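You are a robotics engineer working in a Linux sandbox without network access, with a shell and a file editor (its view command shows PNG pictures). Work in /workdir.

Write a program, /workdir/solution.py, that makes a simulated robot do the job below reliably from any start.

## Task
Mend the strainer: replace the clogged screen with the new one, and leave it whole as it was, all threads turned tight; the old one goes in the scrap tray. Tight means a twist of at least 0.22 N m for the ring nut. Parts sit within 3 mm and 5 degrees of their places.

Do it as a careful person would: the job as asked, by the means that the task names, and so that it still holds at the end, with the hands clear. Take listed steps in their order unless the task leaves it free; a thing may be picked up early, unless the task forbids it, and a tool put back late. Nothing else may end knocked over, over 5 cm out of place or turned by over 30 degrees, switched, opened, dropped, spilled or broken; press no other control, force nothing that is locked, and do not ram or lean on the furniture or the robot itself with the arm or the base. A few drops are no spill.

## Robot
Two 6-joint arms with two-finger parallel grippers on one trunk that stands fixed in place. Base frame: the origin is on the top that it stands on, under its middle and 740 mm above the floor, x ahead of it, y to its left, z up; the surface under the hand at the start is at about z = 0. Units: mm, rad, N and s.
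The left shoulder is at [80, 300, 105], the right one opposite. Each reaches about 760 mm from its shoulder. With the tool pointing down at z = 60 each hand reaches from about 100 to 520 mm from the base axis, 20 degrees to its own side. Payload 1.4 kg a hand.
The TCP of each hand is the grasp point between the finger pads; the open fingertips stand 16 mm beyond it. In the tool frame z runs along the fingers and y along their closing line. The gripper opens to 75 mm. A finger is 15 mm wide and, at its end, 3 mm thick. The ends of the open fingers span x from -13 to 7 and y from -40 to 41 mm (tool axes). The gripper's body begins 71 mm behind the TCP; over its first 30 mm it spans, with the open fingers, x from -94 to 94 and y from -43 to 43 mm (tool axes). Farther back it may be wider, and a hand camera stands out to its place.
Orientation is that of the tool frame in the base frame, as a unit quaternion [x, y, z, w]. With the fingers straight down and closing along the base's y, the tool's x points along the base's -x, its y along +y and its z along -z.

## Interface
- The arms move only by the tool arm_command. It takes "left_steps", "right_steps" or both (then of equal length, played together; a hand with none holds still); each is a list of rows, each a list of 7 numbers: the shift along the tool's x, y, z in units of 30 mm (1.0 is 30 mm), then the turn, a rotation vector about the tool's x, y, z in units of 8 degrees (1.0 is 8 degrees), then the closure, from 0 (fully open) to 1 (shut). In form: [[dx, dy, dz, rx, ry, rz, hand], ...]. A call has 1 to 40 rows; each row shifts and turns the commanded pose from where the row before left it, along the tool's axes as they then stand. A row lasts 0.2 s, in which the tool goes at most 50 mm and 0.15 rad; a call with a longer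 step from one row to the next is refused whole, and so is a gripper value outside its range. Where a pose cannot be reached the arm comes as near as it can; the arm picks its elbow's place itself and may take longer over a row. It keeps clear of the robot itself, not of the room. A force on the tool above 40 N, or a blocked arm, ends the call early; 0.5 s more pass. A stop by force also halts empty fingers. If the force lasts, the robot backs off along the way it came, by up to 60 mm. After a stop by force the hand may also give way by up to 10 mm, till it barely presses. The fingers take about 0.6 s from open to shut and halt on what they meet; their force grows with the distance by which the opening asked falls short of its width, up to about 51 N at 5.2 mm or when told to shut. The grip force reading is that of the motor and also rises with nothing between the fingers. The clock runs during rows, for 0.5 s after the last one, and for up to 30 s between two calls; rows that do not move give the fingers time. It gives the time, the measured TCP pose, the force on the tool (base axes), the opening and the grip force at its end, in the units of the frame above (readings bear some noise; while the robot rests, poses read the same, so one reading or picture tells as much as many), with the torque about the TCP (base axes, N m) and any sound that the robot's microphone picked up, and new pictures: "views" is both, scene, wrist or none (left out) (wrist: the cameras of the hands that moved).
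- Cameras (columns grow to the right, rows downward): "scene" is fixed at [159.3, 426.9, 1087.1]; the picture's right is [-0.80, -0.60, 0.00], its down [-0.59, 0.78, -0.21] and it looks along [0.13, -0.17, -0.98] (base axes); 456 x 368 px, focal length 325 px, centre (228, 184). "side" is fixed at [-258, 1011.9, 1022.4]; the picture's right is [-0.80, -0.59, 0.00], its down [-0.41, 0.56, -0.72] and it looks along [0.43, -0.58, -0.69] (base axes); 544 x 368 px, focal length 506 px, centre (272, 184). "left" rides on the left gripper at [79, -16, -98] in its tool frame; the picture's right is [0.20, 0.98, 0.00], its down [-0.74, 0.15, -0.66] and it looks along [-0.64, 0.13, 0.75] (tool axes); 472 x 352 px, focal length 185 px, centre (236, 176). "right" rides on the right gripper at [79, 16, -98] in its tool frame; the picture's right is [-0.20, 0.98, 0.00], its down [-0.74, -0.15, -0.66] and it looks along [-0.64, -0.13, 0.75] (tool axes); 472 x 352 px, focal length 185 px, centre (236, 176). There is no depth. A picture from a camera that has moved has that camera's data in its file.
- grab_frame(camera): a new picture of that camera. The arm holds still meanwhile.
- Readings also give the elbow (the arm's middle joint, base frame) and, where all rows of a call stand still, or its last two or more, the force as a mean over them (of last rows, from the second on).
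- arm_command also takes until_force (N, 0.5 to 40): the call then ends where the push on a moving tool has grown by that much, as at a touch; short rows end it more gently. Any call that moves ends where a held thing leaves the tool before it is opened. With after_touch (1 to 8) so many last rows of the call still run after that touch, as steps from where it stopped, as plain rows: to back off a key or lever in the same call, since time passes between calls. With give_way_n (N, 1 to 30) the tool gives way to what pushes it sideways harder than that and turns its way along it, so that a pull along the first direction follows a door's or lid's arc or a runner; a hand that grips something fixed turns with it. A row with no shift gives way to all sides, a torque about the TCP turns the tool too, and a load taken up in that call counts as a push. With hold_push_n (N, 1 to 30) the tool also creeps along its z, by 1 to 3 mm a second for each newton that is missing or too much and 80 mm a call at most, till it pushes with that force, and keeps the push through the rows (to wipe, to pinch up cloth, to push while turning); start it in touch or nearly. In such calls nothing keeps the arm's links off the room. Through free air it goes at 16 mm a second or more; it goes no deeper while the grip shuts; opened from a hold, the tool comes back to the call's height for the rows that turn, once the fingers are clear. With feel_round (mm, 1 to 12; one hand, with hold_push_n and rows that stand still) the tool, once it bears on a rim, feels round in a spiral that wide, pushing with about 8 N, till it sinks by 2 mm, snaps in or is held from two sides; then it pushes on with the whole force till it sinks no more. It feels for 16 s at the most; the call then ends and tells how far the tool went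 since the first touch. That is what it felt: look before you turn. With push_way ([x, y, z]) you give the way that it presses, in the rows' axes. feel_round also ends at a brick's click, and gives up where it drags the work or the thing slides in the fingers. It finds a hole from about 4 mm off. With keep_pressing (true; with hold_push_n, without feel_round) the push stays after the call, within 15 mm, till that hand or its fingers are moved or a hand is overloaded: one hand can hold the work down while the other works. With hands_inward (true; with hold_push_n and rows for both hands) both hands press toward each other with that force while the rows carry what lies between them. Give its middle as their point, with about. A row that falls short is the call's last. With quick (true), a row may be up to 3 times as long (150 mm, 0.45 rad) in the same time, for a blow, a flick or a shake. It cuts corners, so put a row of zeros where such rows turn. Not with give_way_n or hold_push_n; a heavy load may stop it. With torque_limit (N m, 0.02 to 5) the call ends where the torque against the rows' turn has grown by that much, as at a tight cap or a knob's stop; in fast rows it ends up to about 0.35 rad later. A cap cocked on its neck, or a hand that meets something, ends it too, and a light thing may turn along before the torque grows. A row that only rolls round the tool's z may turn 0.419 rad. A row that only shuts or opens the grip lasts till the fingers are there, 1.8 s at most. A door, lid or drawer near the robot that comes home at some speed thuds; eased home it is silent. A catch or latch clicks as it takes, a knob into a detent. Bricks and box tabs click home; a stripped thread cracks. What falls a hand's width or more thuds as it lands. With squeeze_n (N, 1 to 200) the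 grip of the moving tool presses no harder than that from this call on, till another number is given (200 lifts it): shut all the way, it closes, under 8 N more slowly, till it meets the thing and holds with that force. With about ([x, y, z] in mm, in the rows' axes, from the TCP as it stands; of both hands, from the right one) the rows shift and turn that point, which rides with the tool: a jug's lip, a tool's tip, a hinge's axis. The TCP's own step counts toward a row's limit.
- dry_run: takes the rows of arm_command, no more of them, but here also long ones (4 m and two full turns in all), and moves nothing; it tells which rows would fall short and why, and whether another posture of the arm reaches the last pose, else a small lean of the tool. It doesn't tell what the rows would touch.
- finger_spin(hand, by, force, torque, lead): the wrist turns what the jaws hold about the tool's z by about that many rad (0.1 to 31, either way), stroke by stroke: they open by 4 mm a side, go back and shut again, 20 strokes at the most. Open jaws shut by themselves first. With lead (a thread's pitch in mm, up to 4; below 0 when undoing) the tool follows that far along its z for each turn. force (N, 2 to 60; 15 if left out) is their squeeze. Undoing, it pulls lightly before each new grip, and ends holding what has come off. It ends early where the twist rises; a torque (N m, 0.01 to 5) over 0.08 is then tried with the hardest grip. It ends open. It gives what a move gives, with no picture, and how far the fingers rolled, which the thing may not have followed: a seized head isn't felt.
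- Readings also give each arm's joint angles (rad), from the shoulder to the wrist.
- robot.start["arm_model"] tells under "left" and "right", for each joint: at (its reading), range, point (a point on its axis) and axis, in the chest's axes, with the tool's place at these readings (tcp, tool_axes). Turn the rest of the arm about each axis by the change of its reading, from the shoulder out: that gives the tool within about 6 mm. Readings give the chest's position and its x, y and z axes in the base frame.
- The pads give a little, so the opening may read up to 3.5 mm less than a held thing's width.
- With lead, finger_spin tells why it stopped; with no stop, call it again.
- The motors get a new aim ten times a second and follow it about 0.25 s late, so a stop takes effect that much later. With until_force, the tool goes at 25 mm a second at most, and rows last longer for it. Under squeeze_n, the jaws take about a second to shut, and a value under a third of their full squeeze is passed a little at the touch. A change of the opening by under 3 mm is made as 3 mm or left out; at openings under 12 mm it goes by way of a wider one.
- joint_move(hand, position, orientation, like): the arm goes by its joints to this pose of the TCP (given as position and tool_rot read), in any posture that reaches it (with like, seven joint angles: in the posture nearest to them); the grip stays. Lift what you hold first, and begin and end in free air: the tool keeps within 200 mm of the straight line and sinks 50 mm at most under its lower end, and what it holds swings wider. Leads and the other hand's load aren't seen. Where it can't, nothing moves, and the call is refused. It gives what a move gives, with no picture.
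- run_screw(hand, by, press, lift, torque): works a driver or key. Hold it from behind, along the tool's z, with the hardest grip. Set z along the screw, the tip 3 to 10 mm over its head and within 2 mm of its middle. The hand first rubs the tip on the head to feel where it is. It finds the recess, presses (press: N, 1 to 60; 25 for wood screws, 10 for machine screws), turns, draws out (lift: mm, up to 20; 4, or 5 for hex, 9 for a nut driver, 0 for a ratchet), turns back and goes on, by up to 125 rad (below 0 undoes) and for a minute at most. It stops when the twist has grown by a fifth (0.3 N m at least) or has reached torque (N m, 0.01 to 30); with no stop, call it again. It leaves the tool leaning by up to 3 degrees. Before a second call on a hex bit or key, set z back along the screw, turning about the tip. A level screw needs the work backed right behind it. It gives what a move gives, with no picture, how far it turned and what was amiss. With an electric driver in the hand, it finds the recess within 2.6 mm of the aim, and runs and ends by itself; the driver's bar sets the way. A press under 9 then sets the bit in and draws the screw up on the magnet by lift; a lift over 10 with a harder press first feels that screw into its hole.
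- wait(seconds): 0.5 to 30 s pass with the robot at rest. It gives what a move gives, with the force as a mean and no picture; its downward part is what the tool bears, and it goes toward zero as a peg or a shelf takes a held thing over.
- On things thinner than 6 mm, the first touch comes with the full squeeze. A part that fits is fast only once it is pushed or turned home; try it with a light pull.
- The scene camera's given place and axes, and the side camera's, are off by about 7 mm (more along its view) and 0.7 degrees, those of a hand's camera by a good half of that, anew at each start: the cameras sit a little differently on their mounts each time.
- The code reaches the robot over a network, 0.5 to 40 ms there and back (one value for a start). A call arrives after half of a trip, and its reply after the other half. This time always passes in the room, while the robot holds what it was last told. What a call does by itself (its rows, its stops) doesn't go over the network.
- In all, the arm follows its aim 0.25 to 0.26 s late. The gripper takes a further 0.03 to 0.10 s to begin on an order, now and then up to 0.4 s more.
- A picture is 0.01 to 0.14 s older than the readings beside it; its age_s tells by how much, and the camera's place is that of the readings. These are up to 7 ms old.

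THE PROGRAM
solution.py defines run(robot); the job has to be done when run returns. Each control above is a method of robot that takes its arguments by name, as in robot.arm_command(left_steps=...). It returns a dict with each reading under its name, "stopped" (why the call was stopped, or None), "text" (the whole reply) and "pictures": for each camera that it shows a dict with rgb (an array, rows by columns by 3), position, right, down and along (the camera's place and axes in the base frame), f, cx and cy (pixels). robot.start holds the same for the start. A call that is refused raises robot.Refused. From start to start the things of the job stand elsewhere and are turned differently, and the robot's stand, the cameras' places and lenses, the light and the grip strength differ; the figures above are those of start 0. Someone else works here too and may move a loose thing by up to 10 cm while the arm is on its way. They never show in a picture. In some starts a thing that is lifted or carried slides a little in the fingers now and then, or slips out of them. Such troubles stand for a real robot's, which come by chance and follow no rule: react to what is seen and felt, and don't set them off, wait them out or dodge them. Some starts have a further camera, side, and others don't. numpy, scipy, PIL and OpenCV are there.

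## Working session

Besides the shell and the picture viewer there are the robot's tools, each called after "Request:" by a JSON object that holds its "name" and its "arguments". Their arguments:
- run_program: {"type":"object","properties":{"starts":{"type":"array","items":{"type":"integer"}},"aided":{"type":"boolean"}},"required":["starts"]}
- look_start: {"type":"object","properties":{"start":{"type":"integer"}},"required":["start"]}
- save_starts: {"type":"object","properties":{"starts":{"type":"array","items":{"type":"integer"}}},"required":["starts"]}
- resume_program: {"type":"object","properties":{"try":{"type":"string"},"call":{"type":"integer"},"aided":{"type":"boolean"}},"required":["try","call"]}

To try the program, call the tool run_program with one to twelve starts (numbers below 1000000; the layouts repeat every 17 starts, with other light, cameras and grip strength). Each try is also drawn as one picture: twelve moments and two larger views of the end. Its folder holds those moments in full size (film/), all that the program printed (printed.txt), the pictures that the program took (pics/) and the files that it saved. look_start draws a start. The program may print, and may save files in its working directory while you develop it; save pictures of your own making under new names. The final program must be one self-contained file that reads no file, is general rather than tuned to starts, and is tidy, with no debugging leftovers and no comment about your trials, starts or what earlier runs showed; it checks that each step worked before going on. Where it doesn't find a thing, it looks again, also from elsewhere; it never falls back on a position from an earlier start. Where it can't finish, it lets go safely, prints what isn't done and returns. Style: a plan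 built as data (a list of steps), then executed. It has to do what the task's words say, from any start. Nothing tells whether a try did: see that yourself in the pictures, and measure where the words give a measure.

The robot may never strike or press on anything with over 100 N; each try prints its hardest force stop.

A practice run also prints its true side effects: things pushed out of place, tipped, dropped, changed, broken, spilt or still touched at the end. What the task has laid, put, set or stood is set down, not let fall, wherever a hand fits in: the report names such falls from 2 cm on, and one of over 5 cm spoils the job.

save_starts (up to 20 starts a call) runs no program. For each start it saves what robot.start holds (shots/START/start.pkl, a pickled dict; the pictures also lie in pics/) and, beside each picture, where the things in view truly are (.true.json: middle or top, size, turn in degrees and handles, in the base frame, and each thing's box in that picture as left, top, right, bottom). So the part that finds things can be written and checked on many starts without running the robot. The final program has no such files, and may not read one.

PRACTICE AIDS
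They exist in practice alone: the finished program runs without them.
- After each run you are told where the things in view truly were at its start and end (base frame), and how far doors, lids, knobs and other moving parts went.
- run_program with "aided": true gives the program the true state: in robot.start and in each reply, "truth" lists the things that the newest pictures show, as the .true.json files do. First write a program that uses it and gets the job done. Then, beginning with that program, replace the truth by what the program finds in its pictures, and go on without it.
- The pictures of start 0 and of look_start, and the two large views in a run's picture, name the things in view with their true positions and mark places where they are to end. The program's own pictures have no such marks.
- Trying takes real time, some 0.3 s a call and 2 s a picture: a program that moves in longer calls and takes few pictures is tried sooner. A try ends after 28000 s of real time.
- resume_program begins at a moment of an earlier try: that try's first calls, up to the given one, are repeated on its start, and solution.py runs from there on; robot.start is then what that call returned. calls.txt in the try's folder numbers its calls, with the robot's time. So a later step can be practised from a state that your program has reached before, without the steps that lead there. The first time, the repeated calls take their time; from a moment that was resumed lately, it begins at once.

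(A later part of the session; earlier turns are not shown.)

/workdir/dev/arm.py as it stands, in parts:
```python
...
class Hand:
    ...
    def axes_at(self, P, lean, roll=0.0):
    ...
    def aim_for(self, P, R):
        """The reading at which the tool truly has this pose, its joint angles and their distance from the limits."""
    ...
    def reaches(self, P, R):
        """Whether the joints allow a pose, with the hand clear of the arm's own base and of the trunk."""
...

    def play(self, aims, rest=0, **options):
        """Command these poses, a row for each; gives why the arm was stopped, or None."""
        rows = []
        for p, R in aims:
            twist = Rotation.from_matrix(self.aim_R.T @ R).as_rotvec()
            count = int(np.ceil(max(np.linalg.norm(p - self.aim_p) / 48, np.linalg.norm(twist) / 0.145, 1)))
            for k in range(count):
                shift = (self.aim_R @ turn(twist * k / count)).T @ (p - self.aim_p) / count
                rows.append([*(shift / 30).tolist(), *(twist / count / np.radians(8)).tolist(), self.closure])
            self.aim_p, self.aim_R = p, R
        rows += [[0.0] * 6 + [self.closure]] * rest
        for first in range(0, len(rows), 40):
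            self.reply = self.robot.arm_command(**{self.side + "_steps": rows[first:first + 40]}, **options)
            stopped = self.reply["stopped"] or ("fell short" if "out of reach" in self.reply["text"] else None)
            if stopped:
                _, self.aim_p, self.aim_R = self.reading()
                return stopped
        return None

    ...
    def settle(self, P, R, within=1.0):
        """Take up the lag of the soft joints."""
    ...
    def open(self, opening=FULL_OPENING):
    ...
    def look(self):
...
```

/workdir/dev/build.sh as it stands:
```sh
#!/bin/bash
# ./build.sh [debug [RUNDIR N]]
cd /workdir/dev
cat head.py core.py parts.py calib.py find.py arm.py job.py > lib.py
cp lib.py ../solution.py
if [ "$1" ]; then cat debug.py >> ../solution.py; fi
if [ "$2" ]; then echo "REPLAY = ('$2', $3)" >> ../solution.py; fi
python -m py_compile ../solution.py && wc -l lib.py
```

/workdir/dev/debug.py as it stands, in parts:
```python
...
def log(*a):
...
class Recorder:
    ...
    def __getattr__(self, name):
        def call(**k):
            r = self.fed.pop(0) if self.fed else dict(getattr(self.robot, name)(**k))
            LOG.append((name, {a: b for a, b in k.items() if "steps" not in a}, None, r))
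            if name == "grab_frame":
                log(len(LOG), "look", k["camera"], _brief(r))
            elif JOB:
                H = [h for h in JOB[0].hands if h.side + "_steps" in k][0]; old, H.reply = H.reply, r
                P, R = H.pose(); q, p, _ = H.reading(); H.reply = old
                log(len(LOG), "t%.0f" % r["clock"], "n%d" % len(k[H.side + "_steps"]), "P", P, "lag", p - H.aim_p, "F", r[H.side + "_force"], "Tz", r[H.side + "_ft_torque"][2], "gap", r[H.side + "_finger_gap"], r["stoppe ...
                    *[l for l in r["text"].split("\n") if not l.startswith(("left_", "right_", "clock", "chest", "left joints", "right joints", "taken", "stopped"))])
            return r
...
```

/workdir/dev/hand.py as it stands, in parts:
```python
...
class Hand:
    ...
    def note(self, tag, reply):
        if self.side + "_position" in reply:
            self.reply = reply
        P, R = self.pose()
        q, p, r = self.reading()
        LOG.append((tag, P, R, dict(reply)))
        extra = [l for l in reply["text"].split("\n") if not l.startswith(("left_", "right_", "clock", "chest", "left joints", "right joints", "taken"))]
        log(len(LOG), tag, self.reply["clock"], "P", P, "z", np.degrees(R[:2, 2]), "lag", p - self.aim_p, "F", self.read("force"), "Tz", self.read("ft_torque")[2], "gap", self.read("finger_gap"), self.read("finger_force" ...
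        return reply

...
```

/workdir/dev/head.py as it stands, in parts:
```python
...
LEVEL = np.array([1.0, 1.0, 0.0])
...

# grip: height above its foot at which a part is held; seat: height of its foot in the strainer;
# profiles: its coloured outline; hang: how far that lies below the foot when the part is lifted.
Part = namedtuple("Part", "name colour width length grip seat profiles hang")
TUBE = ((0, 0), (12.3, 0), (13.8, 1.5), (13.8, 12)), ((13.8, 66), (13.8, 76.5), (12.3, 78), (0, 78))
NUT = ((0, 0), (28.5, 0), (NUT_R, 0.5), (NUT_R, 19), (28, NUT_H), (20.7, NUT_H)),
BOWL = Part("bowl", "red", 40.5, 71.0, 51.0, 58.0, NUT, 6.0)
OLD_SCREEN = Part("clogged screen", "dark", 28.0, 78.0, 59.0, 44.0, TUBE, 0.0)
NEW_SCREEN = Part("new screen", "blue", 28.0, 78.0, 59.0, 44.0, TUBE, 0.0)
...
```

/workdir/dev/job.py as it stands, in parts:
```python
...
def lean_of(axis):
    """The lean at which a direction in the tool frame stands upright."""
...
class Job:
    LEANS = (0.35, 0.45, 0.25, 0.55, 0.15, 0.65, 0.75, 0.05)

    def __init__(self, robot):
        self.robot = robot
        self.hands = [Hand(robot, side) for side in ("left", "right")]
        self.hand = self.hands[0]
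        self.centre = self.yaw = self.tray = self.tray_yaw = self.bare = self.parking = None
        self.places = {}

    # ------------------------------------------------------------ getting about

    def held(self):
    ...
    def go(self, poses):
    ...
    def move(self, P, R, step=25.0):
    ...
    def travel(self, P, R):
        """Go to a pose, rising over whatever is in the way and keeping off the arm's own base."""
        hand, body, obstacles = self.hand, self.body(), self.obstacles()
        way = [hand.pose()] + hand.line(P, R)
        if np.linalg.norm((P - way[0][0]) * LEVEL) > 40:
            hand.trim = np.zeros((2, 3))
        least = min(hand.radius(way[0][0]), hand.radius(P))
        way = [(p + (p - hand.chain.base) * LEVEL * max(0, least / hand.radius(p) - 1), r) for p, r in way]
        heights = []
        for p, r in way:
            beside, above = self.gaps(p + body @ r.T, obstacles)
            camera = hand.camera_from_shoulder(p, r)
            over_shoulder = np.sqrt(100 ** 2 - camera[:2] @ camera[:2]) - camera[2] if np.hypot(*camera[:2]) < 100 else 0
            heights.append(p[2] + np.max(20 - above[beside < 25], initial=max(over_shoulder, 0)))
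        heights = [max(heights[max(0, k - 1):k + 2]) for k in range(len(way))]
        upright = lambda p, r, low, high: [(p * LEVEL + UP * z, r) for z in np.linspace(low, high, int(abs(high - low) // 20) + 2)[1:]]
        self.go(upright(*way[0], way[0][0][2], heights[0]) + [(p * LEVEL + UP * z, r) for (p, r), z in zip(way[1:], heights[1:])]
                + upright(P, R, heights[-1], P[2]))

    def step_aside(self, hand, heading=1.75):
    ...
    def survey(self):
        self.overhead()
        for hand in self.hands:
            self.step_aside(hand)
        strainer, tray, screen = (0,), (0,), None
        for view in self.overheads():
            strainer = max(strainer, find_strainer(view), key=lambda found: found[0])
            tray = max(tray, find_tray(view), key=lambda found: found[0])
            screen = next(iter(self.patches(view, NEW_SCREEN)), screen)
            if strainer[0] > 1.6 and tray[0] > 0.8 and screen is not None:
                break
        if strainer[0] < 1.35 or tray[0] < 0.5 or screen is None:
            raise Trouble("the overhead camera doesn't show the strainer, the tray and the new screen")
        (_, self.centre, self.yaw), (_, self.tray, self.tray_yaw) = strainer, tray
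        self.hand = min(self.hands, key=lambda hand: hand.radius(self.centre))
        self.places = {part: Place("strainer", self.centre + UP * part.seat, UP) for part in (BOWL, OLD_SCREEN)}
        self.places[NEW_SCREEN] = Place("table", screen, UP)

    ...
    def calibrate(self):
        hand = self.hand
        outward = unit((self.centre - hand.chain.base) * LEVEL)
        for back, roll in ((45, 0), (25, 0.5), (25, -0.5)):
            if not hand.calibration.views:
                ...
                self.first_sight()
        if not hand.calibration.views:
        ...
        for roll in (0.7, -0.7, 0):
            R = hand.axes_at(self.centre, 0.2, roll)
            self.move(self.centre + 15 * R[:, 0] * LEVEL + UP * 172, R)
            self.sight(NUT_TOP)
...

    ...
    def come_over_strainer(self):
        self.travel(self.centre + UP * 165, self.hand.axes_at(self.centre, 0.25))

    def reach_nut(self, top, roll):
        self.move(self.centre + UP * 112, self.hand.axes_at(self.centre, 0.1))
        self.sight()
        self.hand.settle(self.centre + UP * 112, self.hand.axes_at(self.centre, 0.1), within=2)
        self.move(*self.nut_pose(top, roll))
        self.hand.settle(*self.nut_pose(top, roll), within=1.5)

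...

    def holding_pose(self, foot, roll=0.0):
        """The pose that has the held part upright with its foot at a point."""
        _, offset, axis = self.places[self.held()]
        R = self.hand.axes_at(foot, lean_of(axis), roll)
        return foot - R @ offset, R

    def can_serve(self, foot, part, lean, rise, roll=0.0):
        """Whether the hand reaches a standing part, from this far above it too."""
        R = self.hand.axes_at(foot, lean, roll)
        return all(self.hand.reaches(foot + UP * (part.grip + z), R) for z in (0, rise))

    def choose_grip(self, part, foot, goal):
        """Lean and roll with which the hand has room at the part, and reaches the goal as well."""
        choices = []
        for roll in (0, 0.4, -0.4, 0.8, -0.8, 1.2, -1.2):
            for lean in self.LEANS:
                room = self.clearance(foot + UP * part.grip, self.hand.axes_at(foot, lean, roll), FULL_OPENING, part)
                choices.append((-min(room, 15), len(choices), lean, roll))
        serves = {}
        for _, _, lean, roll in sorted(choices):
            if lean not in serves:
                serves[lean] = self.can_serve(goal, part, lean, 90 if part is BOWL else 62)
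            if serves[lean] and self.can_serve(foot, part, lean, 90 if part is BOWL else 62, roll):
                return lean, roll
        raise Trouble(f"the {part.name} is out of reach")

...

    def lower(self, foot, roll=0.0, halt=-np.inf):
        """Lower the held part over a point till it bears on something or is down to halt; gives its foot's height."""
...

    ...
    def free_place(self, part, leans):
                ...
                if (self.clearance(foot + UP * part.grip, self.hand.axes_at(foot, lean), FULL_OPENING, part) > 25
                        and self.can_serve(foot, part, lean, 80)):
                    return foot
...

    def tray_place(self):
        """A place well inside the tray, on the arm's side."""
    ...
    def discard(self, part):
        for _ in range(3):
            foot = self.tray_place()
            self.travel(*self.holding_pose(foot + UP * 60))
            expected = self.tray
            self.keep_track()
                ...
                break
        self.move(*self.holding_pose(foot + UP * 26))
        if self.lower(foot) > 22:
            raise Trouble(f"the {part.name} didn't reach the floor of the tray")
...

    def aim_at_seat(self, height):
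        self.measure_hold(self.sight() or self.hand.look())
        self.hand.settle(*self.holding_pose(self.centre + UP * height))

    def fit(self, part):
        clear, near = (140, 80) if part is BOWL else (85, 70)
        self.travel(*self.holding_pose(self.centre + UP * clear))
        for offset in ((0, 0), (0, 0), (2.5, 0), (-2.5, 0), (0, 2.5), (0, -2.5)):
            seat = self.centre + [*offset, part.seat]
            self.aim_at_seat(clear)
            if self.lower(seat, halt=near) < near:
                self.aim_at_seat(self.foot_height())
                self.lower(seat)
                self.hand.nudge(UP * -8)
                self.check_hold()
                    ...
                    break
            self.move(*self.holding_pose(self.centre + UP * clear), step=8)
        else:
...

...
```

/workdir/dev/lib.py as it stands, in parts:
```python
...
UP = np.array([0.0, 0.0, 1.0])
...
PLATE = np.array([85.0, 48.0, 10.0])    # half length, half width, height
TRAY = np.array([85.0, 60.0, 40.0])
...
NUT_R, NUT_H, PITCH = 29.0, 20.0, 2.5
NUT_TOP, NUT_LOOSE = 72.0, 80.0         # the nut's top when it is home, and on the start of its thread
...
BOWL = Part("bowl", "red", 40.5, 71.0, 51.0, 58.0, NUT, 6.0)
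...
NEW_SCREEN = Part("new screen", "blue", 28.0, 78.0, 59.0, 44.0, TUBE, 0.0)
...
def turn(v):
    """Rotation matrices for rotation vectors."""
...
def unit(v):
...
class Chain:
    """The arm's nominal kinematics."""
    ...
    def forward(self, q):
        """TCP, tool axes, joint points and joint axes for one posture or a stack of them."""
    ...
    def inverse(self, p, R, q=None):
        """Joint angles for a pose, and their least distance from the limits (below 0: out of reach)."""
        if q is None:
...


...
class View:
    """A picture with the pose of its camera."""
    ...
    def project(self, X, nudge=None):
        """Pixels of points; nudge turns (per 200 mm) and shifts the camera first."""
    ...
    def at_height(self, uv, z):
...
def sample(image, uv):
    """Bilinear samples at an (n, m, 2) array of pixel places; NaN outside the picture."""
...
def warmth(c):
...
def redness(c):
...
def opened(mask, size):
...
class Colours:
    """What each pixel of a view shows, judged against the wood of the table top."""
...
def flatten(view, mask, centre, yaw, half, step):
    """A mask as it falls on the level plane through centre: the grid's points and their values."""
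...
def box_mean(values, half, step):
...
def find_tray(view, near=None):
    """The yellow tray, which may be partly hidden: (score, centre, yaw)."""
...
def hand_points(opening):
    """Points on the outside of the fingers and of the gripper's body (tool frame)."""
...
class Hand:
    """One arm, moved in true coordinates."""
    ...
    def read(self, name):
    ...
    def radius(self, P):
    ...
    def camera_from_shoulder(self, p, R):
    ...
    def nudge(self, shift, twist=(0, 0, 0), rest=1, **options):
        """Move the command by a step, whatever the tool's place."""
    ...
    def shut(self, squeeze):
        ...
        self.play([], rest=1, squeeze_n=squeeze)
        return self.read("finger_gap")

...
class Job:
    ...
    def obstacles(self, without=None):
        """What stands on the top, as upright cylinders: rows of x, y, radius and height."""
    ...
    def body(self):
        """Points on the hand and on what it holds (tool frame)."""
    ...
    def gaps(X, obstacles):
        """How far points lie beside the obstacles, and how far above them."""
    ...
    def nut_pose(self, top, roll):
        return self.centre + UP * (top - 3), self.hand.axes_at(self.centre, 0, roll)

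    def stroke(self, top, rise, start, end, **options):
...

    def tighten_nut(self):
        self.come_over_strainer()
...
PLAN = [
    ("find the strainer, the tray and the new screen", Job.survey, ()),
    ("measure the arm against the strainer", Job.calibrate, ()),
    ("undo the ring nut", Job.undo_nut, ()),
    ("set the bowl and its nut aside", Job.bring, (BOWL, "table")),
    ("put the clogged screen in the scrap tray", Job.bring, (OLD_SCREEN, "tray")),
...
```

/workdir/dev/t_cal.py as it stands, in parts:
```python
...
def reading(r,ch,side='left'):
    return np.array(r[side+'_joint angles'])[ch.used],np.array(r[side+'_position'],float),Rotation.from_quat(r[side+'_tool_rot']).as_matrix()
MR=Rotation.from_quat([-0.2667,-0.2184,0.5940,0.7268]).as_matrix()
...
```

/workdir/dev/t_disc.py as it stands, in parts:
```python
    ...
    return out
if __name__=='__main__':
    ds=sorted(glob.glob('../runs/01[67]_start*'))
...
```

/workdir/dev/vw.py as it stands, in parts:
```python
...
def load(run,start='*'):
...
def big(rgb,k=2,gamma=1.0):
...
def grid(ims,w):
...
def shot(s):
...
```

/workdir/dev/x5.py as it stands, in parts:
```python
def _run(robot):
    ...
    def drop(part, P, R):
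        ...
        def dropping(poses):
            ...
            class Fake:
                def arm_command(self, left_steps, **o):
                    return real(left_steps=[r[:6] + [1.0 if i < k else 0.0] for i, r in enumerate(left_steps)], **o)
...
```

```bash
cd /workdir/dev && cat > sweep.py <<'E'
"""Offline kinematic sweep of the planner over synthetic layouts."""
import sys,pickle,io,contextlib,collections,numpy as np
from multiprocessing import Pool
import lib,vw
from lib import *
START=vw.shot(0)
class Fake:
    class Refused(Exception): pass
    def __init__(s):
        s.start=START; s.r=dict(START); s.notes=[]; s.job=None; s.step=''; s.width=None; s.rows=0
        s.ch={k:Chain(START,k) for k in ('left','right')}
        s.st={k:[np.array(START[k+'_joint angles'])[s.ch[k].used],np.array(START[k+'_position'],float),Rotation.from_quat(START[k+'_tool_rot']).as_matrix()] for k in s.ch}
    def arm_command(s,**k):
        side='left' if 'left_steps' in k else 'right'; ch=s.ch[side]; q,p,R=s.st[side]; text=''
        H=[h for h in s.job.hands if h.side==side][0]
        for row in k[side+'_steps']:
            s.rows+=1
            p2=p+R@np.array(row[:3])*30; R2=R@turn(np.radians(8)*np.array(row[3:6]))
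            q2,m=ch.inverse(p2,R2,q); why=None
            if m<0: why='limit'
            elif np.linalg.norm(H.camera_from_shoulder(p2,R2))<70: why='camera'
            elif H.radius(p2+np.array([[0,67,-50],[0,-67,-50]])@R2.T).min()<60: why='slider'
            elif np.linalg.norm(ch.forward(q2)[2][3:,:2],axis=1).min()<85: why='mast'
            if why:
                text='out of reach'; s.notes.append('%s:%s r%d z%d'%(s.step,why,H.radius(p2),p2[2])); break
            q,p,R=q2,p2,R2
            s.r[side+'_finger_gap']=75*(1-row[6]) if row[6]<1 else s.width
            s.job.collide(p,R,H)
        s.st[side]=[q,p,R]; full=np.array(s.r[side+'_joint angles'],float); full[ch.used]=q
        s.r={**s.r,side+'_joint angles':full,side+'_position':p,side+'_tool_rot':Rotation.from_matrix(R).as_quat(),'stopped':None,'text':text}
        return s.r
def make(layout):
    C,yaw,T,S=layout
    class J(Job):
        target=None; top=NUT_TOP; n=0
        def collide(self,p,R,H):
            if self.centre is None or H is not self.hand: return
            X=p+self.body()@R.T
            if X[:,2].min()<-7: self.robot.notes.append(self.robot.step+':floor')
            for part,(kind,foot,axis) in self.places.items():
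                if kind=='table' and part is not self.target:
                    d=np.linalg.norm((X-foot)[:,:2],axis=1)
                    if ((d<part.width/2+3)&(X[:,2]<part.length+3)).any() or (part is BOWL and ((d<32)&(X[:,2]<23)).any()): self.robot.notes.append('%s:hits %s'%(self.robot.step,part.name))
            X=p+hand_points(H.read('finger_gap'))@R.T
            if self.target is not None and self.places[self.target].kind=='table' and np.maximum(*self.gaps(X,self.obstacles(self.target))).min()<0: self.robot.notes.append(self.robot.step+':hits strainer/tray')
        def overhead(self):
            pic=dict(rgb=np.zeros((400,400,3)),f=1000/4,cx=200,cy=200,right=[1,0,0],down=[0,-1,0],along=[0,0,-1],position=[300,0,1000])
            v=View(pic); u=np.stack(np.meshgrid(np.arange(400),np.arange(400)),-1)+.5; X=v.at_height(u,0)
            box=lambda c,h:(np.abs((X-c)@turn(UP*yaw))[...,:2]<h).all(-1)
            self.scene,self.bare=v,(X[...,0]>-40)&(X[...,0]<C[0]+170)&(np.abs(X[...,1]-C[1]+100)<560)&~box(C,PLATE[:2]+8)&~box(T,TRAY[:2]+8)&(np.linalg.norm(X-S,axis=-1)>25)&(np.linalg.norm(X,axis=-1)>60)&(np.linalg.norm(np.abs(X)-[60,300,0],axis=-1)>80)
            return v
        def patches(self,v,part): return [S] if part is NEW_SCREEN else []
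        def keep_track(self): pass
        def sight(self,*a):
            self.hand.calibration.views.append(0); return View.__new__(View)
        def first_sight(self): return self.sight()
        def seated_height(self,part): return self.top-NUT_H if part is BOWL else part.seat
        def spot(self,part,*a): return True
        def measure_hold(self,view): return True
        def in_tray(self,*a): return True
        def grip_nut(self,sq): self.robot.width=57; self.n+=1; Job.grip_nut(self,sq)
        def nut_lifts(self): self.top=NUT_LOOSE; self.n=0; return Job.nut_lifts(self)
        def twist(self): return 1.0 if self.robot.step=='tighten_nut' and self.n>2 else 0
        def snug(self,f):
            if self.hand.nudge(np.zeros(3),UP*-0.15): pass
            self.top=NUT_TOP; return True
        def stroke(self,top,rise,a,b,**o):
            r=Job.stroke(self,top,rise,a,b,**o); return None
        def undo_nut(self): self.top=76; Job.undo_nut(self)
        def close_on(self,part): self.robot.width=part.width-1; Job.close_on(self,part)
        def bring(self,part,goal): self.target=part; self.robot.step='%s>%s'%(part.name,goal); Job.bring(self,part,goal); self.target=None
        def lower(self,foot,roll=0.0,halt=-np.inf):
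            self.hand.nudge(UP*(max(foot[2],halt-1)-self.foot_height())); self.hand.nudge(UP*0); return self.foot_height()
        def foot_height(self): return max(Job.foot_height(self),0)
    return J
def one(layout):
    C,yaw,T,S=layout
    lib.find_strainer=lambda v:(2,C,yaw); lib.find_tray=lambda v,n=None:(1,T,yaw); Hand.look=lambda s:None
    rob=Fake(); job=rob.job=make(layout)(rob); fail=None
    for name,step,a in PLAN:
        rob.step=step.__name__
        try: getattr(job,step.__name__)(*a)
        except Trouble as e: fail='%s: %s'%(rob.step,e); break
    return layout,job.hand.side,fail,list(dict.fromkeys(rob.notes))
def layouts(n,seed,wide):
    rng=np.random.default_rng(seed); out=[]
    while len(out)<n:
        C=np.array([rng.choice([150,200,250,300,350,400,450] if wide else [200,250,300,350]),rng.choice(np.arange(-100,451,50) if wide else np.arange(50,351,50)),0.])
        r=np.linalg.norm(np.abs(C)-[60,300,0])
        if not 135<r<460 or np.linalg.norm(C)<200: continue
        yaw=-np.pi/2; T=C+[0,-270,0]
        if np.linalg.norm(T)<150 or np.linalg.norm(np.abs(T)-[60,300,0])<150: continue
        S=C+[rng.uniform(-200,70),rng.uniform(-110,280),0]; d=np.abs(S-C)
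        if (d[0]<64 and d[1]<105) or np.linalg.norm(d)>285 or np.linalg.norm(S)<170 or np.linalg.norm(np.abs(S)-[60,300,0])<135 or S[0]<90: continue
        out.append((C,yaw,T,S.round()))
    return out
if __name__=='__main__':
    L=layouts(int(sys.argv[1]),int(sys.argv[2]),int(sys.argv[3])); bad=0
    for (C,yaw,T,S),side,fail,notes in Pool(2).imap(one,L):
        if fail or notes: print(C[:2].astype(int),S[:2].astype(int),side[0],'r%d'%np.linalg.norm(np.abs(C)-[60,300,0]),fail or '',notes[:3]); bad+=bool(fail)
    print('failed',bad,'of',len(L))
E
./build.sh; time OMP_NUM_THREADS=1 python sweep.py 40 0 0
```

```text
1238 lib.py
[200 350] [265 613] l r148 bowl>strainer: the bowl is out of reach []
[200 300] [138 552] l r140 bowl>strainer: the bowl is out of reach []
failed 2 of 40
real	0m30.765s
user	0m58.439s
sys	0m0.821s
```

```bash
cd /workdir/dev && time OMP_NUM_THREADS=1 python sweep.py 150 1 1 | cut -c1-200 | sort | head -90
```

```text
[ 450 -100] [ 316 -125] r r438 calibrate: the arm fell short ['calibrate:limit r421 z177']
[ 450 -100] [282 -69] r r438 calibrate: the arm fell short ['calibrate:limit r421 z177']
[ 450 -100] [432 148] r r438 calibrate: the arm fell short ['calibrate:limit r421 z177']
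[150 450] [202 570] l r174 clogged screen>tray: the clogged screen is out of reach []
[200 250] [227 423] l r148 bowl>strainer: the bowl is out of reach []
[200 300] [194 414] l r140 bowl>strainer: the bowl is out of reach []
[200 350] [110 454] l r148 bowl>strainer: the bowl is out of reach []
[200 350] [205 473] l r148 bowl>strainer: the bowl is out of reach []
[350   0] [256 -20] l r417 calibrate: the arm fell short ['calibrate:limit r406 z172']
[350   0] [397 269] l r417 calibrate: the arm fell short ['calibrate:limit r406 z172']
[400   0] [ 307 -108] l r453 calibrate: the arm fell short ['calibrate:limit r425 z188']
[400  50] [211 240] l r422 calibrate: the arm fell short ['calibrate:limit r410 z172']
[400  50] [226 229] l r422 calibrate: the arm fell short ['calibrate:limit r410 z172']
[400 -50] [339 148] r r422 calibrate: the arm fell short ['calibrate:limit r410 z172']
[400 450] [396 679] l r371 new screen>strainer: the arm fell short ['new screen>strainer:limit r506 z133']
[450 100] [254 161] l r438 calibrate: the arm fell short ['calibrate:limit r421 z177']
[450 100] [285 168] l r438 calibrate: the arm fell short ['calibrate:limit r421 z177']
[450 100] [505 307] l r438 calibrate: the arm fell short ['calibrate:limit r421 z177']
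[450 150] [267 290] l r417 calibrate: the arm fell short ['calibrate:limit r406 z172']
[450 150] [275 286] l r417 calibrate: the arm fell short ['calibrate:limit r406 z172']
[450 150] [307 393] l r417 calibrate: the arm fell short ['calibrate:limit r406 z172']
[450 150] [378 352] l r417 calibrate: the arm fell short ['calibrate:limit r406 z172']
[450 150] [380 167] l r417 calibrate: the arm fell short ['calibrate:limit r406 z172']
[450 450] [273 463] l r417 calibrate: the arm fell short ['calibrate:limit r406 z172']
[450 450] [291 528] l r417 calibrate: the arm fell short ['calibrate:limit r406 z172']
[450 450] [331 523] l r417 calibrate: the arm fell short ['calibrate:limit r406 z172']
[450 450] [344 635] l r417 calibrate: the arm fell short ['calibrate:limit r406 z172']
[450 450] [357 422] l r417 calibrate: the arm fell short ['calibrate:limit r406 z172']
[450 450] [396 642] l r417 calibrate: the arm fell short ['calibrate:limit r406 z172']
[450 450] [508 651] l r417 calibrate: the arm fell short ['calibrate:limit r406 z172']
failed 30 of 150
real	1m36.037s
user	3m7.764s
sys	0m1.906s
```

```bash
cd /workdir/dev && cp job.py /tmp/job_v1.py && python - <<'E'
def sub(s,a,b,n=1):
    assert s.count(a)==n,(a,s.count(a))
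    return s.replace(a,b)
s=open('arm.py').read()
s=sub(s,'''    def play(self, aims, rest=0, **options):''','''    def eased(self, P, R):
        """A pose, leaning outward as much farther as it takes to reach it."""
        across = np.cross(unit((P - self.chain.base) * LEVEL), UP)
        leaning = (turn(across * extra) @ R for extra in np.arange(0, 0.6, 0.04))
        return P, next((r for r in leaning if self.aim_for(P, r)[3] > 0.03), R)

    def play(self, aims, rest=0, **options):''')
open('arm.py','w').write(s)

s=open('job.py').read()
s=sub(s,'''    LEANS = (0.35, 0.45, 0.25, 0.55, 0.15, 0.65, 0.75, 0.05)
''','''    LEANS = (0.35, 0.45, 0.25, 0.55, 0.15, 0.65, 0.75, 0.05)
    ROLLS = (0, 0.4, -0.4, 0.8, -0.8, 1.2, -1.2)
''')
s=sub(s,'''        self.go(upright(*way[0], way[0][0][2], heights[0]) + [(p * LEVEL + UP * z, r) for (p, r), z in zip(way[1:], heights[1:])]
                + upright(P, R, heights[-1], P[2]))
''','''        across = [(p * LEVEL + UP * z, r) for (p, r), z in zip(way[1:], heights[1:])]
        way = upright(*way[0], way[0][0][2], heights[0]) + across + upright(P, R, heights[-1], P[2])
        self.go([hand.eased(*pose) for pose in way])

    def over_strainer(self, height, lean, roll=0.0):
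        return self.hand.eased(self.centre + UP * height, self.hand.axes_at(self.centre, lean, roll))
''')
s=sub(s,'''key=lambda hand: hand.radius(self.centre))''','''key=lambda hand: max(1.5 * hand.radius(self.centre), hand.radius(self.tray), hand.radius(screen)))''')
s=sub(s,'''            self.move(self.centre + 15 * R[:, 0] * LEVEL + UP * 172, R)''','''            self.move(*hand.eased(self.centre + 15 * R[:, 0] * LEVEL + UP * 172, R))''')
s=sub(s,'''        self.travel(self.centre + UP * 165, self.hand.axes_at(self.centre, 0.25))''','''        self.travel(*self.over_strainer(165, 0.25))''')
s=sub(s,'''        self.move(self.centre + UP * 112, self.hand.axes_at(self.centre, 0.1))
        self.sight()
        self.hand.settle(self.centre + UP * 112, self.hand.axes_at(self.centre, 0.1), within=2)
''','''        self.move(*self.over_strainer(112, 0.1))
        self.sight()
        self.hand.settle(*self.over_strainer(112, 0.1), within=2)
''')
s=sub(s,'''        self.move(self.centre + UP * 112, self.hand.axes_at(self.centre, 0.1))
        self.move(self.centre + UP * 160, self.hand.axes_at(self.centre, 0.25))
''','''        self.move(*self.over_strainer(112, 0.1))
        self.move(*self.over_strainer(160, 0.25))
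''')
s=sub(s,'''    def holding_pose(self, foot, roll=0.0):
        """The pose that has the held part upright with its foot at a point."""
        _, offset, axis = self.places[self.held()]
        R = self.hand.axes_at(foot, lean_of(axis), roll)
        return foot - R @ offset, R

    def can_serve(self, foot, part, lean, rise, roll=0.0):
        """Whether the hand reaches a standing part, from this far above it too."""
        R = self.hand.axes_at(foot, lean, roll)
        return all(self.hand.reaches(foot + UP * (part.grip + z), R) for z in (0, rise))
''','''    def holding_pose(self, foot, roll=0.0):
        """The pose that has the held part upright with its foot at a point."""
        _, offset, axis = self.places[self.held()]
        R = self.hand.axes_at(foot, lean_of(axis), roll)
        return foot - R @ offset, R

    def can_serve(self, foot, part, lean, roll=0.0):
        """Whether the hand reaches a standing part, and can lift it from there."""
        R = self.hand.axes_at(foot, lean, roll)
        return all(self.hand.reaches(foot + UP * (part.grip + z), R) for z in (0, part.lift))

    def roll_at(self, foot, part, lean):
        """The least roll with which the hand can set a part down at a point, or None."""
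        return next((roll for roll in self.ROLLS if self.can_serve(foot, part, lean, roll)), None)
''')
s=sub(s,'''        for roll in (0, 0.4, -0.4, 0.8, -0.8, 1.2, -1.2):
            for lean''','''        for roll in self.ROLLS:
            for lean''')
s=sub(s,'''        serves = {}
        for _, _, lean, roll in sorted(choices):
            if lean not in serves:
                serves[lean] = self.can_serve(goal, part, lean, 90 if part is BOWL else 62)
            if serves[lean] and self.can_serve(foot, part, lean, 90 if part is BOWL else 62, roll):
                return lean, roll
''','''        for turned in self.ROLLS:
            leans = [lean for lean in self.LEANS if self.can_serve(goal, part, lean, turned)]
            for _, _, lean, roll in sorted(choices):
                if lean in leans and self.can_serve(foot, part, lean, roll):
                    return lean, roll
''')
s=sub(s,'''self.can_serve(foot, part, lean, 80))''','''self.can_serve(foot, part, lean))''')
s=sub(s,'''    def lower(self, foot, roll=0.0, halt''','''    def lower(self, foot, roll=0.0, halt''')
s=sub(s,'''            foot = self.tray_place()
            self.travel(*self.holding_pose(foot + UP * 60))''','''            foot = self.tray_place()
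            roll = self.roll_at(foot, part, lean_of(self.places[part].axis)) or 0
            self.travel(*self.holding_pose(foot + UP * 60, roll))''')
s=sub(s,'''        self.move(*self.holding_pose(foot + UP * 26))
        if self.lower(foot) > 22:''','''        self.move(*self.holding_pose(foot + UP * 26, roll))
        if self.lower(foot, roll) > 22:''')
s=sub(s,'''    def aim_at_seat(self, height):
        self.measure_hold(self.sight() or self.hand.look())
        self.hand.settle(*self.holding_pose(self.centre + UP * height))
''','''    def aim_at_seat(self, height, roll):
        self.measure_hold(self.sight() or self.hand.look())
        self.hand.settle(*self.holding_pose(self.centre + UP * height, roll))
''')
s=sub(s,'''        self.travel(*self.holding_pose(self.centre + UP * clear))
''','''        roll = self.roll_at(self.centre + UP * part.seat, part, lean_of(self.places[part].axis)) or 0
        self.travel(*self.holding_pose(self.centre + UP * clear, roll))
''')
s=sub(s,'''            self.aim_at_seat(clear)
            if self.lower(seat, halt=near) < near:
                self.aim_at_seat(self.foot_height())
                self.lower(seat)
''','''            self.aim_at_seat(clear, roll)
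            if self.lower(seat, roll, halt=near) < near:
                self.aim_at_seat(self.foot_height(), roll)
                self.lower(seat, roll)
''')
s=sub(s,'''            self.move(*self.holding_pose(self.centre + UP * clear), step=8)''','''            self.move(*self.holding_pose(self.centre + UP * clear, roll), step=8)''')
open('job.py','w').write(s)
s=open('head.py').read()
s=sub(s,'''# grip: height above its foot at which a part is held; seat: height of its foot in the strainer;
# profiles: its coloured outline; hang: how far that lies below the foot when the part is lifted.
Part = namedtuple("Part", "name colour width length grip seat profiles hang")''','''# grip: height above its foot at which a part is held; seat: height of its foot in the strainer;
# lift: room needed above it; profiles: its coloured outline; hang: how far that lies below the foot when lifted.
Part = namedtuple("Part", "name colour width length grip seat lift profiles hang")''')
s=sub(s,'58.0, NUT, 6.0','58.0, 90.0, NUT, 6.0'); s=sub(s,'44.0, TUBE','44.0, 62.0, TUBE',2)
open('head.py','w').write(s)
E
./build.sh; time OMP_NUM_THREADS=1 python sweep.py 200 1 1 | cut -c1-200 | sort | head -90
```

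```text
1254 lib.py
[ 450 -100] [ 316 -125] r r438 undo_nut: the nut doesn't come off its thread ['undo_nut:limit r438 z73', 'undo_nut:limit r438 z74', 'undo_nut:limit r438 z75']
[ 450 -100] [282 -69] r r438 undo_nut: the nut doesn't come off its thread ['undo_nut:limit r438 z73', 'undo_nut:limit r438 z74', 'undo_nut:limit r438 z75']
[ 450 -100] [432 148] r r438 undo_nut: the nut doesn't come off its thread ['undo_nut:limit r438 z73', 'undo_nut:limit r438 z74', 'undo_nut:limit r438 z75']
[400   0] [ 307 -108] l r453 undo_nut: the nut doesn't come off its thread ['undo_nut:limit r453 z73', 'undo_nut:limit r453 z74', 'undo_nut:limit r453 z75']
[400   0] [332  79] l r453 undo_nut: the nut doesn't come off its thread ['undo_nut:limit r453 z73', 'undo_nut:limit r453 z74', 'undo_nut:limit r453 z75']
[450 100] [254 161] l r438 undo_nut: the nut doesn't come off its thread ['undo_nut:limit r438 z73', 'undo_nut:limit r438 z74', 'undo_nut:limit r438 z75']
[450 100] [285 168] l r438 undo_nut: the nut doesn't come off its thread ['undo_nut:limit r438 z73', 'undo_nut:limit r438 z74', 'undo_nut:limit r438 z75']
[450 100] [310  35] l r438 undo_nut: the nut doesn't come off its thread ['undo_nut:limit r438 z73', 'undo_nut:limit r438 z74', 'undo_nut:limit r438 z75']
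[450 100] [505 307] l r438 undo_nut: the nut doesn't come off its thread ['undo_nut:limit r438 z73', 'undo_nut:limit r438 z74', 'undo_nut:limit r438 z75']
failed 9 of 200
real	3m12.464s
user	6m17.108s
sys	0m1.950s
```

```bash
cd /workdir/dev && python - <<'E'
s=open('job.py').read()
a="        return self.centre + UP * (top - 3), self.hand.axes_at(self.centre, 0, roll)\n"
assert a in s
s=s.replace(a,"        return self.over_strainer(top - 3, 0, roll)\n")
open('job.py','w').write(s)
E
./build.sh; cat > x7.py <<'E'
import vw,cv2,glob,pickle,numpy as np
from lib import *
np.set_printoptions(precision=2,suppress=True)
ims=[]
for f in sorted(glob.glob('../runs/018_start*/drops.pkl')):
    data,centre,yaw,tray,tyaw=pickle.load(open(f,'rb'))
    name,pic,R,t,truth,off=data[0]
    v=View(pic,R,t); c=Colours(v); b=cv2.GaussianBlur(v.rgb,(0,0),.8); b0=np.median(b[c.table].sum(-1)); w0=np.median(warmth(b[c.table])); r0=np.median(redness(b[c.table]))
    u=v.project(centre+[0,-60,0])
    m=np.dstack([c.blue*255,c.dark*255,c.red*255]).astype(np.uint8); m[c.table]=60; m[c.yellow]=(0,120,120)
    crop=lambda a:cv2.getRectSubPix(a,(170,150),tuple(map(float,u)))
    ims.append(np.hstack([vw.big(crop(pic['rgb']),1.5),cv2.resize(crop(m),None,fx=1.5,fy=1.5,interpolation=0)]))
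    for o in truth:
        if o['name']=='clogged screen':
            p=v.project(np.array(o['centre'])+off); k=sample(b,p[None,None])[0,0]
            print(f[8:19],o['centre'],o['tilt'],np.array([k.sum()/b0,warmth(k)-w0,redness(k)-r0]))
cv2.imwrite('../view/a.png',vw.grid(ims,3))
E
python x7.py
```

```text
1254 lib.py
018_start0/ [120.0, 119.0, 14.0] 90 [ 0.7  -0.02 -0.02]
018_start10 [762.0, -484.0, 14.0] 90 [nan nan nan]
018_start13 [58.0, 48.0, 14.0] 90 [ 0.73 -0.04 -0.03]
018_start2/ [185.0, 35.0, 39.0] 180 [ 0.64 -0.03 -0.03]
018_start3/ [203.0, 12.0, 14.0] 90 [ 0.61 -0.02 -0.04]
018_start7/ [194.0, 91.0, 14.0] 90 [ 0.69 -0.04 -0.04]
018_start8/ [167.0, -116.0, 18.0] 90 [ 0.74 -0.03 -0.03]
018_start9/ [289.0, -9.0, 32.0] 57 [ 0.63 -0.02 -0.04]
```

View /workdir/view/a.png

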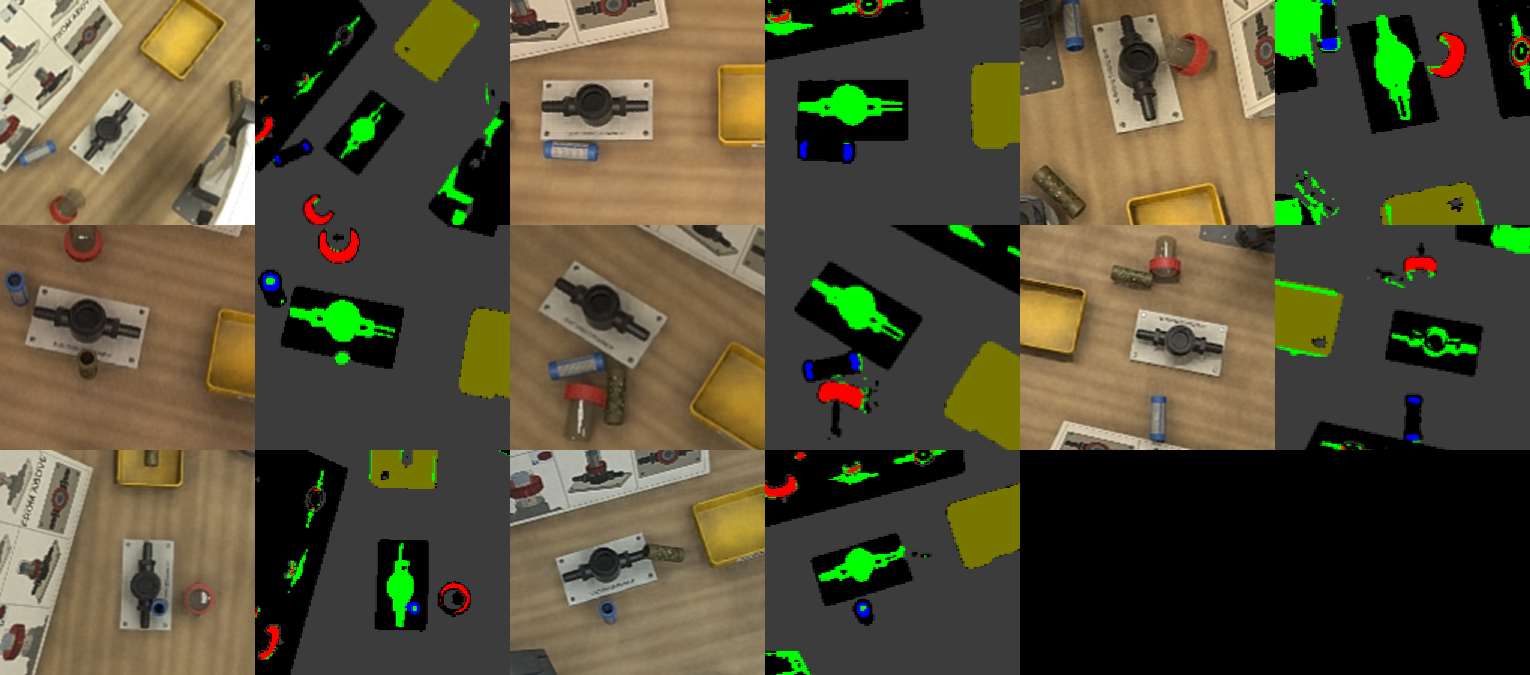

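```bash
cd /workdir/dev && cat > x8.py <<'E'
import vw,cv2,glob,pickle,re,numpy as np
from lib import *
np.set_printoptions(precision=2,suppress=True)
def olive(v):
    c=Colours(v); b=cv2.GaussianBlur(v.rgb,(0,0),.8); br=b.sum(-1); w=warmth(b); r=redness(b)
    b0,w0,r0=(np.median(x[c.table]) for x in (br,w,r))
    return (br<0.8*b0)&(w>w0-0.08)&(w<w0+0.1)&(r<r0-0.012)
D=[]
for d in sorted(glob.glob('../runs/01[79]_start*')):
    st,L=pickle.load(open(d+'/log.pkl','rb'))
    S=[r['pictures']['scene'] for n,k,_,r in L if k.get('camera')=='scene']
    D.append((d[8:],S[1],S[-1]))
pickle.dump(D,open('/tmp/scenes.pkl','wb'))
ims=[]
for d,a,b in D:
    sc,tray,yaw=find_tray(View(a)); out=[]
    for p in (a,b):
        v=View(p); m=olive(v); X,val=flatten(v,m,tray+UP*20,yaw,84,2)
        ins=(np.abs((X-tray)@turn(UP*yaw))[...,:2]<TRAY[:2]-6).all(-1); out.append(int((val*ins).sum()*4))
        u=tuple(map(float,v.project(tray)))
        ims.append(np.hstack([vw.big(cv2.getRectSubPix(p['rgb'],(80,80),u),1.2),cv2.resize(cv2.getRectSubPix(np.dstack([m*255]*3).astype(np.uint8),(80,80),u),None,fx=1.2,fy=1.2)]))
    print(d,out,end='; ')
for f in sorted(glob.glob('../runs/018_start*/drops.pkl'))[:8]:
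    data,centre,*_=pickle.load(open(f,'rb')); v=View(*data[0][1:4]); m=opened(olive(v),3)
    ims.append(cv2.resize(np.dstack([m*255]*3).astype(np.uint8)//2+data[0][1]['rgb'][...,::-1]//2,(192,155),interpolation=cv2.INTER_AREA))
cv2.imwrite('../view/a.png',np.vstack([vw.grid(ims[:48],8),vw.grid(ims[48:],8)]))
E
python x8.py
```

```text
017_start19 [0, 136]; 017_start20 [0, 346]; 017_start21 [0, 131]; 017_start22 [0, 126]; 017_start23 [0, 234]; 017_start24 [0, 181]; 017_start25 [0, 183]; 017_start26 [0, 94]; 017_start27 [0, 303]; 017_start28 [0, 292]; 017_start300012 [0, 156]; 017_start5005 [0, 235]; 019_start29 [0, 140]; 019_start30 [0, 168]; 019_start31 [0, 105]; 019_start32 [0, 132]; 019_start33 [0, 101]; 019_start34 [0, 129]; 019_start35 [0, 101]; 019_start36 [0, 288]; 019_start37 [0, 152]; 019_start38 [108, 515]; 019_start39 [0, 201]; 019_start40 [0, 61]; 
```

View /workdir/view/a.png

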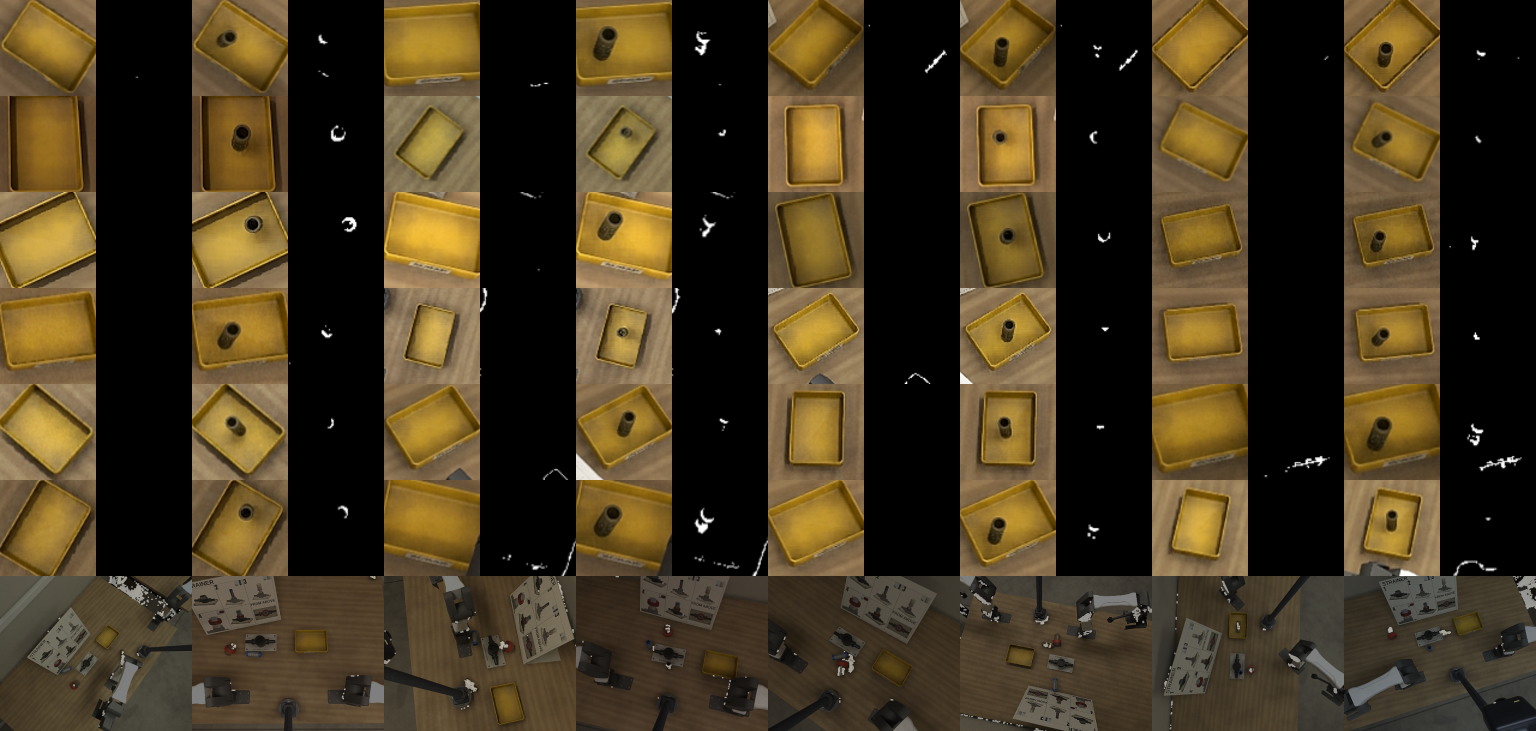

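```bash
cd /workdir/dev && cat > x9.py <<'E'
import vw,cv2,glob,pickle,re,numpy as np
from lib import *
def area(v,near,k,inset):
    sc,tray,yaw=find_tray(v,near)
    X,b=flatten(v,v.rgb[...,0],tray+UP*20,yaw,84,2)
    b=b[(np.abs((X-tray)@turn(UP*yaw))[...,:2]<TRAY[:2]-inset).all(-1)]
    return int(4*(b<k*np.median(b)).sum())
D=pickle.load(open('/tmp/scenes.pkl','rb'))
E=[]
for d,a,b in D: E.append((View(a),View(b),find_tray(View(a))[1]))
for k in (0.6,0.7):
  for inset in (12,16):
    print(k,inset,sorted(area(a,n,k,inset) for a,b,n in E)[-5:],sorted(area(b,n,k,inset) for a,b,n in E))
data,c,y,tray,_=pickle.load(open('../runs/018_start8/drops.pkl','rb')); print(area(View(*data[0][1:4]),tray,.7,16),area(View(*data[0][1:4]),tray,.6,12))
E
python x9.py
```

```text
0.6 12 [268, 380, 388, 428, 592] [468, 568, 572, 712, 728, 752, 968, 1020, 1048, 1060, 1084, 1120, 1180, 1200, 1252, 1272, 1284, 1292, 1308, 1332, 1376, 1556, 1560, 1576]
0.6 16 [20, 172, 208, 216, 224] [488, 548, 564, 584, 596, 608, 932, 984, 1012, 1056, 1120, 1128, 1216, 1228, 1264, 1292, 1296, 1316, 1336, 1352, 1372, 1428, 1492, 1536]
0.7 12 [824, 880, 1004, 1132, 1360] [684, 740, 876, 984, 1140, 1212, 1256, 1260, 1280, 1288, 1356, 1388, 1392, 1404, 1412, 1468, 1540, 1552, 1556, 1688, 1712, 2076, 2208, 2756]
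0.7 16 [344, 484, 636, 688, 728] [704, 744, 752, 828, 832, 872, 1220, 1220, 1224, 1276, 1296, 1376, 1376, 1404, 1408, 1420, 1476, 1560, 1568, 1576, 1812, 1844, 1900, 2464]
1664 996
```

```bash
cd /workdir/dev && cat > x9.py <<'E'
import vw,cv2,glob,pickle,re,numpy as np
from lib import *
def ratio(v,near,h,inset,z):
    sc,tray,yaw=find_tray(v,near)
    X,b=flatten(v,v.rgb[...,0],tray+UP*z,yaw,100,2); b=box_mean(b,(h,h),2)
    b=b[(np.abs((X-tray)@turn(UP*yaw))[...,:2]<TRAY[:2]-inset).all(-1)]
    return round(float(b.min()/np.median(b)),2)
D=pickle.load(open('/tmp/scenes.pkl','rb'))
E=[(View(a),View(b),find_tray(View(a))[1]) for d,a,b in D]
F=[View(vw.shot(s)['pictures']['scene']) for s in range(0,57,2)]
data,c,y,tray,_=pickle.load(open('../runs/018_start8/drops.pkl','rb'))
for h,inset,z in ((8,20,20),(8,24,10),(10,22,20)):
    print(h,inset,z,sorted(ratio(a,n,h,inset,z) for a,b,n in E)[:5],sorted(ratio(b,n,h,inset,z) for a,b,n in E)[-6:],ratio(View(*data[0][1:4]),tray,h,inset,z),sorted(ratio(a,None,h,inset,z) for a in F)[:6])
E
python x9.py
```

```text
8 20 20 [0.46, 0.5, 0.51, 0.53, 0.63] [0.23, 0.23, 0.24, 0.24, 0.37, 0.4] 0.56 [0.47, 0.47, 0.61, 0.62, 0.62, 0.62]
8 24 10 [0.55, 0.57, 0.57, 0.59, 0.69] [0.23, 0.23, 0.23, 0.24, 0.37, 0.39] 0.57 [0.47, 0.47, 0.62, 0.63, 0.64, 0.65]
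10 22 20 [0.5, 0.53, 0.54, 0.56, 0.65] [0.33, 0.34, 0.34, 0.35, 0.45, 0.45] 0.59 [0.49, 0.54, 0.63, 0.63, 0.64, 0.64]
```

```bash
cd /workdir/dev && cat > x9.py <<'E'
import vw,cv2,glob,pickle,re,numpy as np
from lib import *
def ratio(v,near,h,inset,z):
    sc,tray,yaw=find_tray(v,near)
    X,b=flatten(v,warmth(v.rgb),tray+UP*z,yaw,100,2); b=box_mean(b,(h,h),2)
    b=b[(np.abs((X-tray)@turn(UP*yaw))[...,:2]<TRAY[:2]-inset).all(-1)]
    return round(float(b.min()/np.median(b)),2)
D=pickle.load(open('/tmp/scenes.pkl','rb'))
E=[(View(a),View(b),find_tray(View(a))[1]) for d,a,b in D]
F=[View(vw.shot(s)['pictures']['scene']) for s in range(0,57)]
data,c,y,tray,_=pickle.load(open('../runs/018_start8/drops.pkl','rb'))
for h,inset,z in ((8,18,20),(8,22,20),(6,16,20)):
    print(h,inset,z,sorted(ratio(a,n,h,inset,z) for a,b,n in E)[:5],sorted(ratio(b,n,h,inset,z) for a,b,n in E)[-6:],ratio(View(*data[0][1:4]),tray,h,inset,z),sorted(ratio(a,None,h,inset,z) for a in F)[:12])
E
python x9.py
```

```text
8 18 20 [0.53, 0.76, 0.76, 0.76, 0.78] [0.73, 0.74, 0.77, 0.79, 0.83, 0.84] 0.48 [-0.0, 0.05, 0.07, 0.41, 0.46, 0.74, 0.76, 0.76, 0.76, 0.77, 0.77, 0.77]
8 22 20 [0.74, 0.75, 0.76, 0.77, 0.77] [0.73, 0.74, 0.76, 0.79, 0.83, 0.84] 0.49 [0.07, 0.08, 0.09, 0.64, 0.74, 0.74, 0.75, 0.76, 0.76, 0.77, 0.77, 0.77]
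6 16 20 [0.39, 0.75, 0.75, 0.76, 0.77] [0.68, 0.69, 0.71, 0.73, 0.75, 0.79] 0.44 [-0.02, 0.05, 0.06, 0.27, 0.29, 0.73, 0.74, 0.74, 0.75, 0.75, 0.75, 0.76]
```

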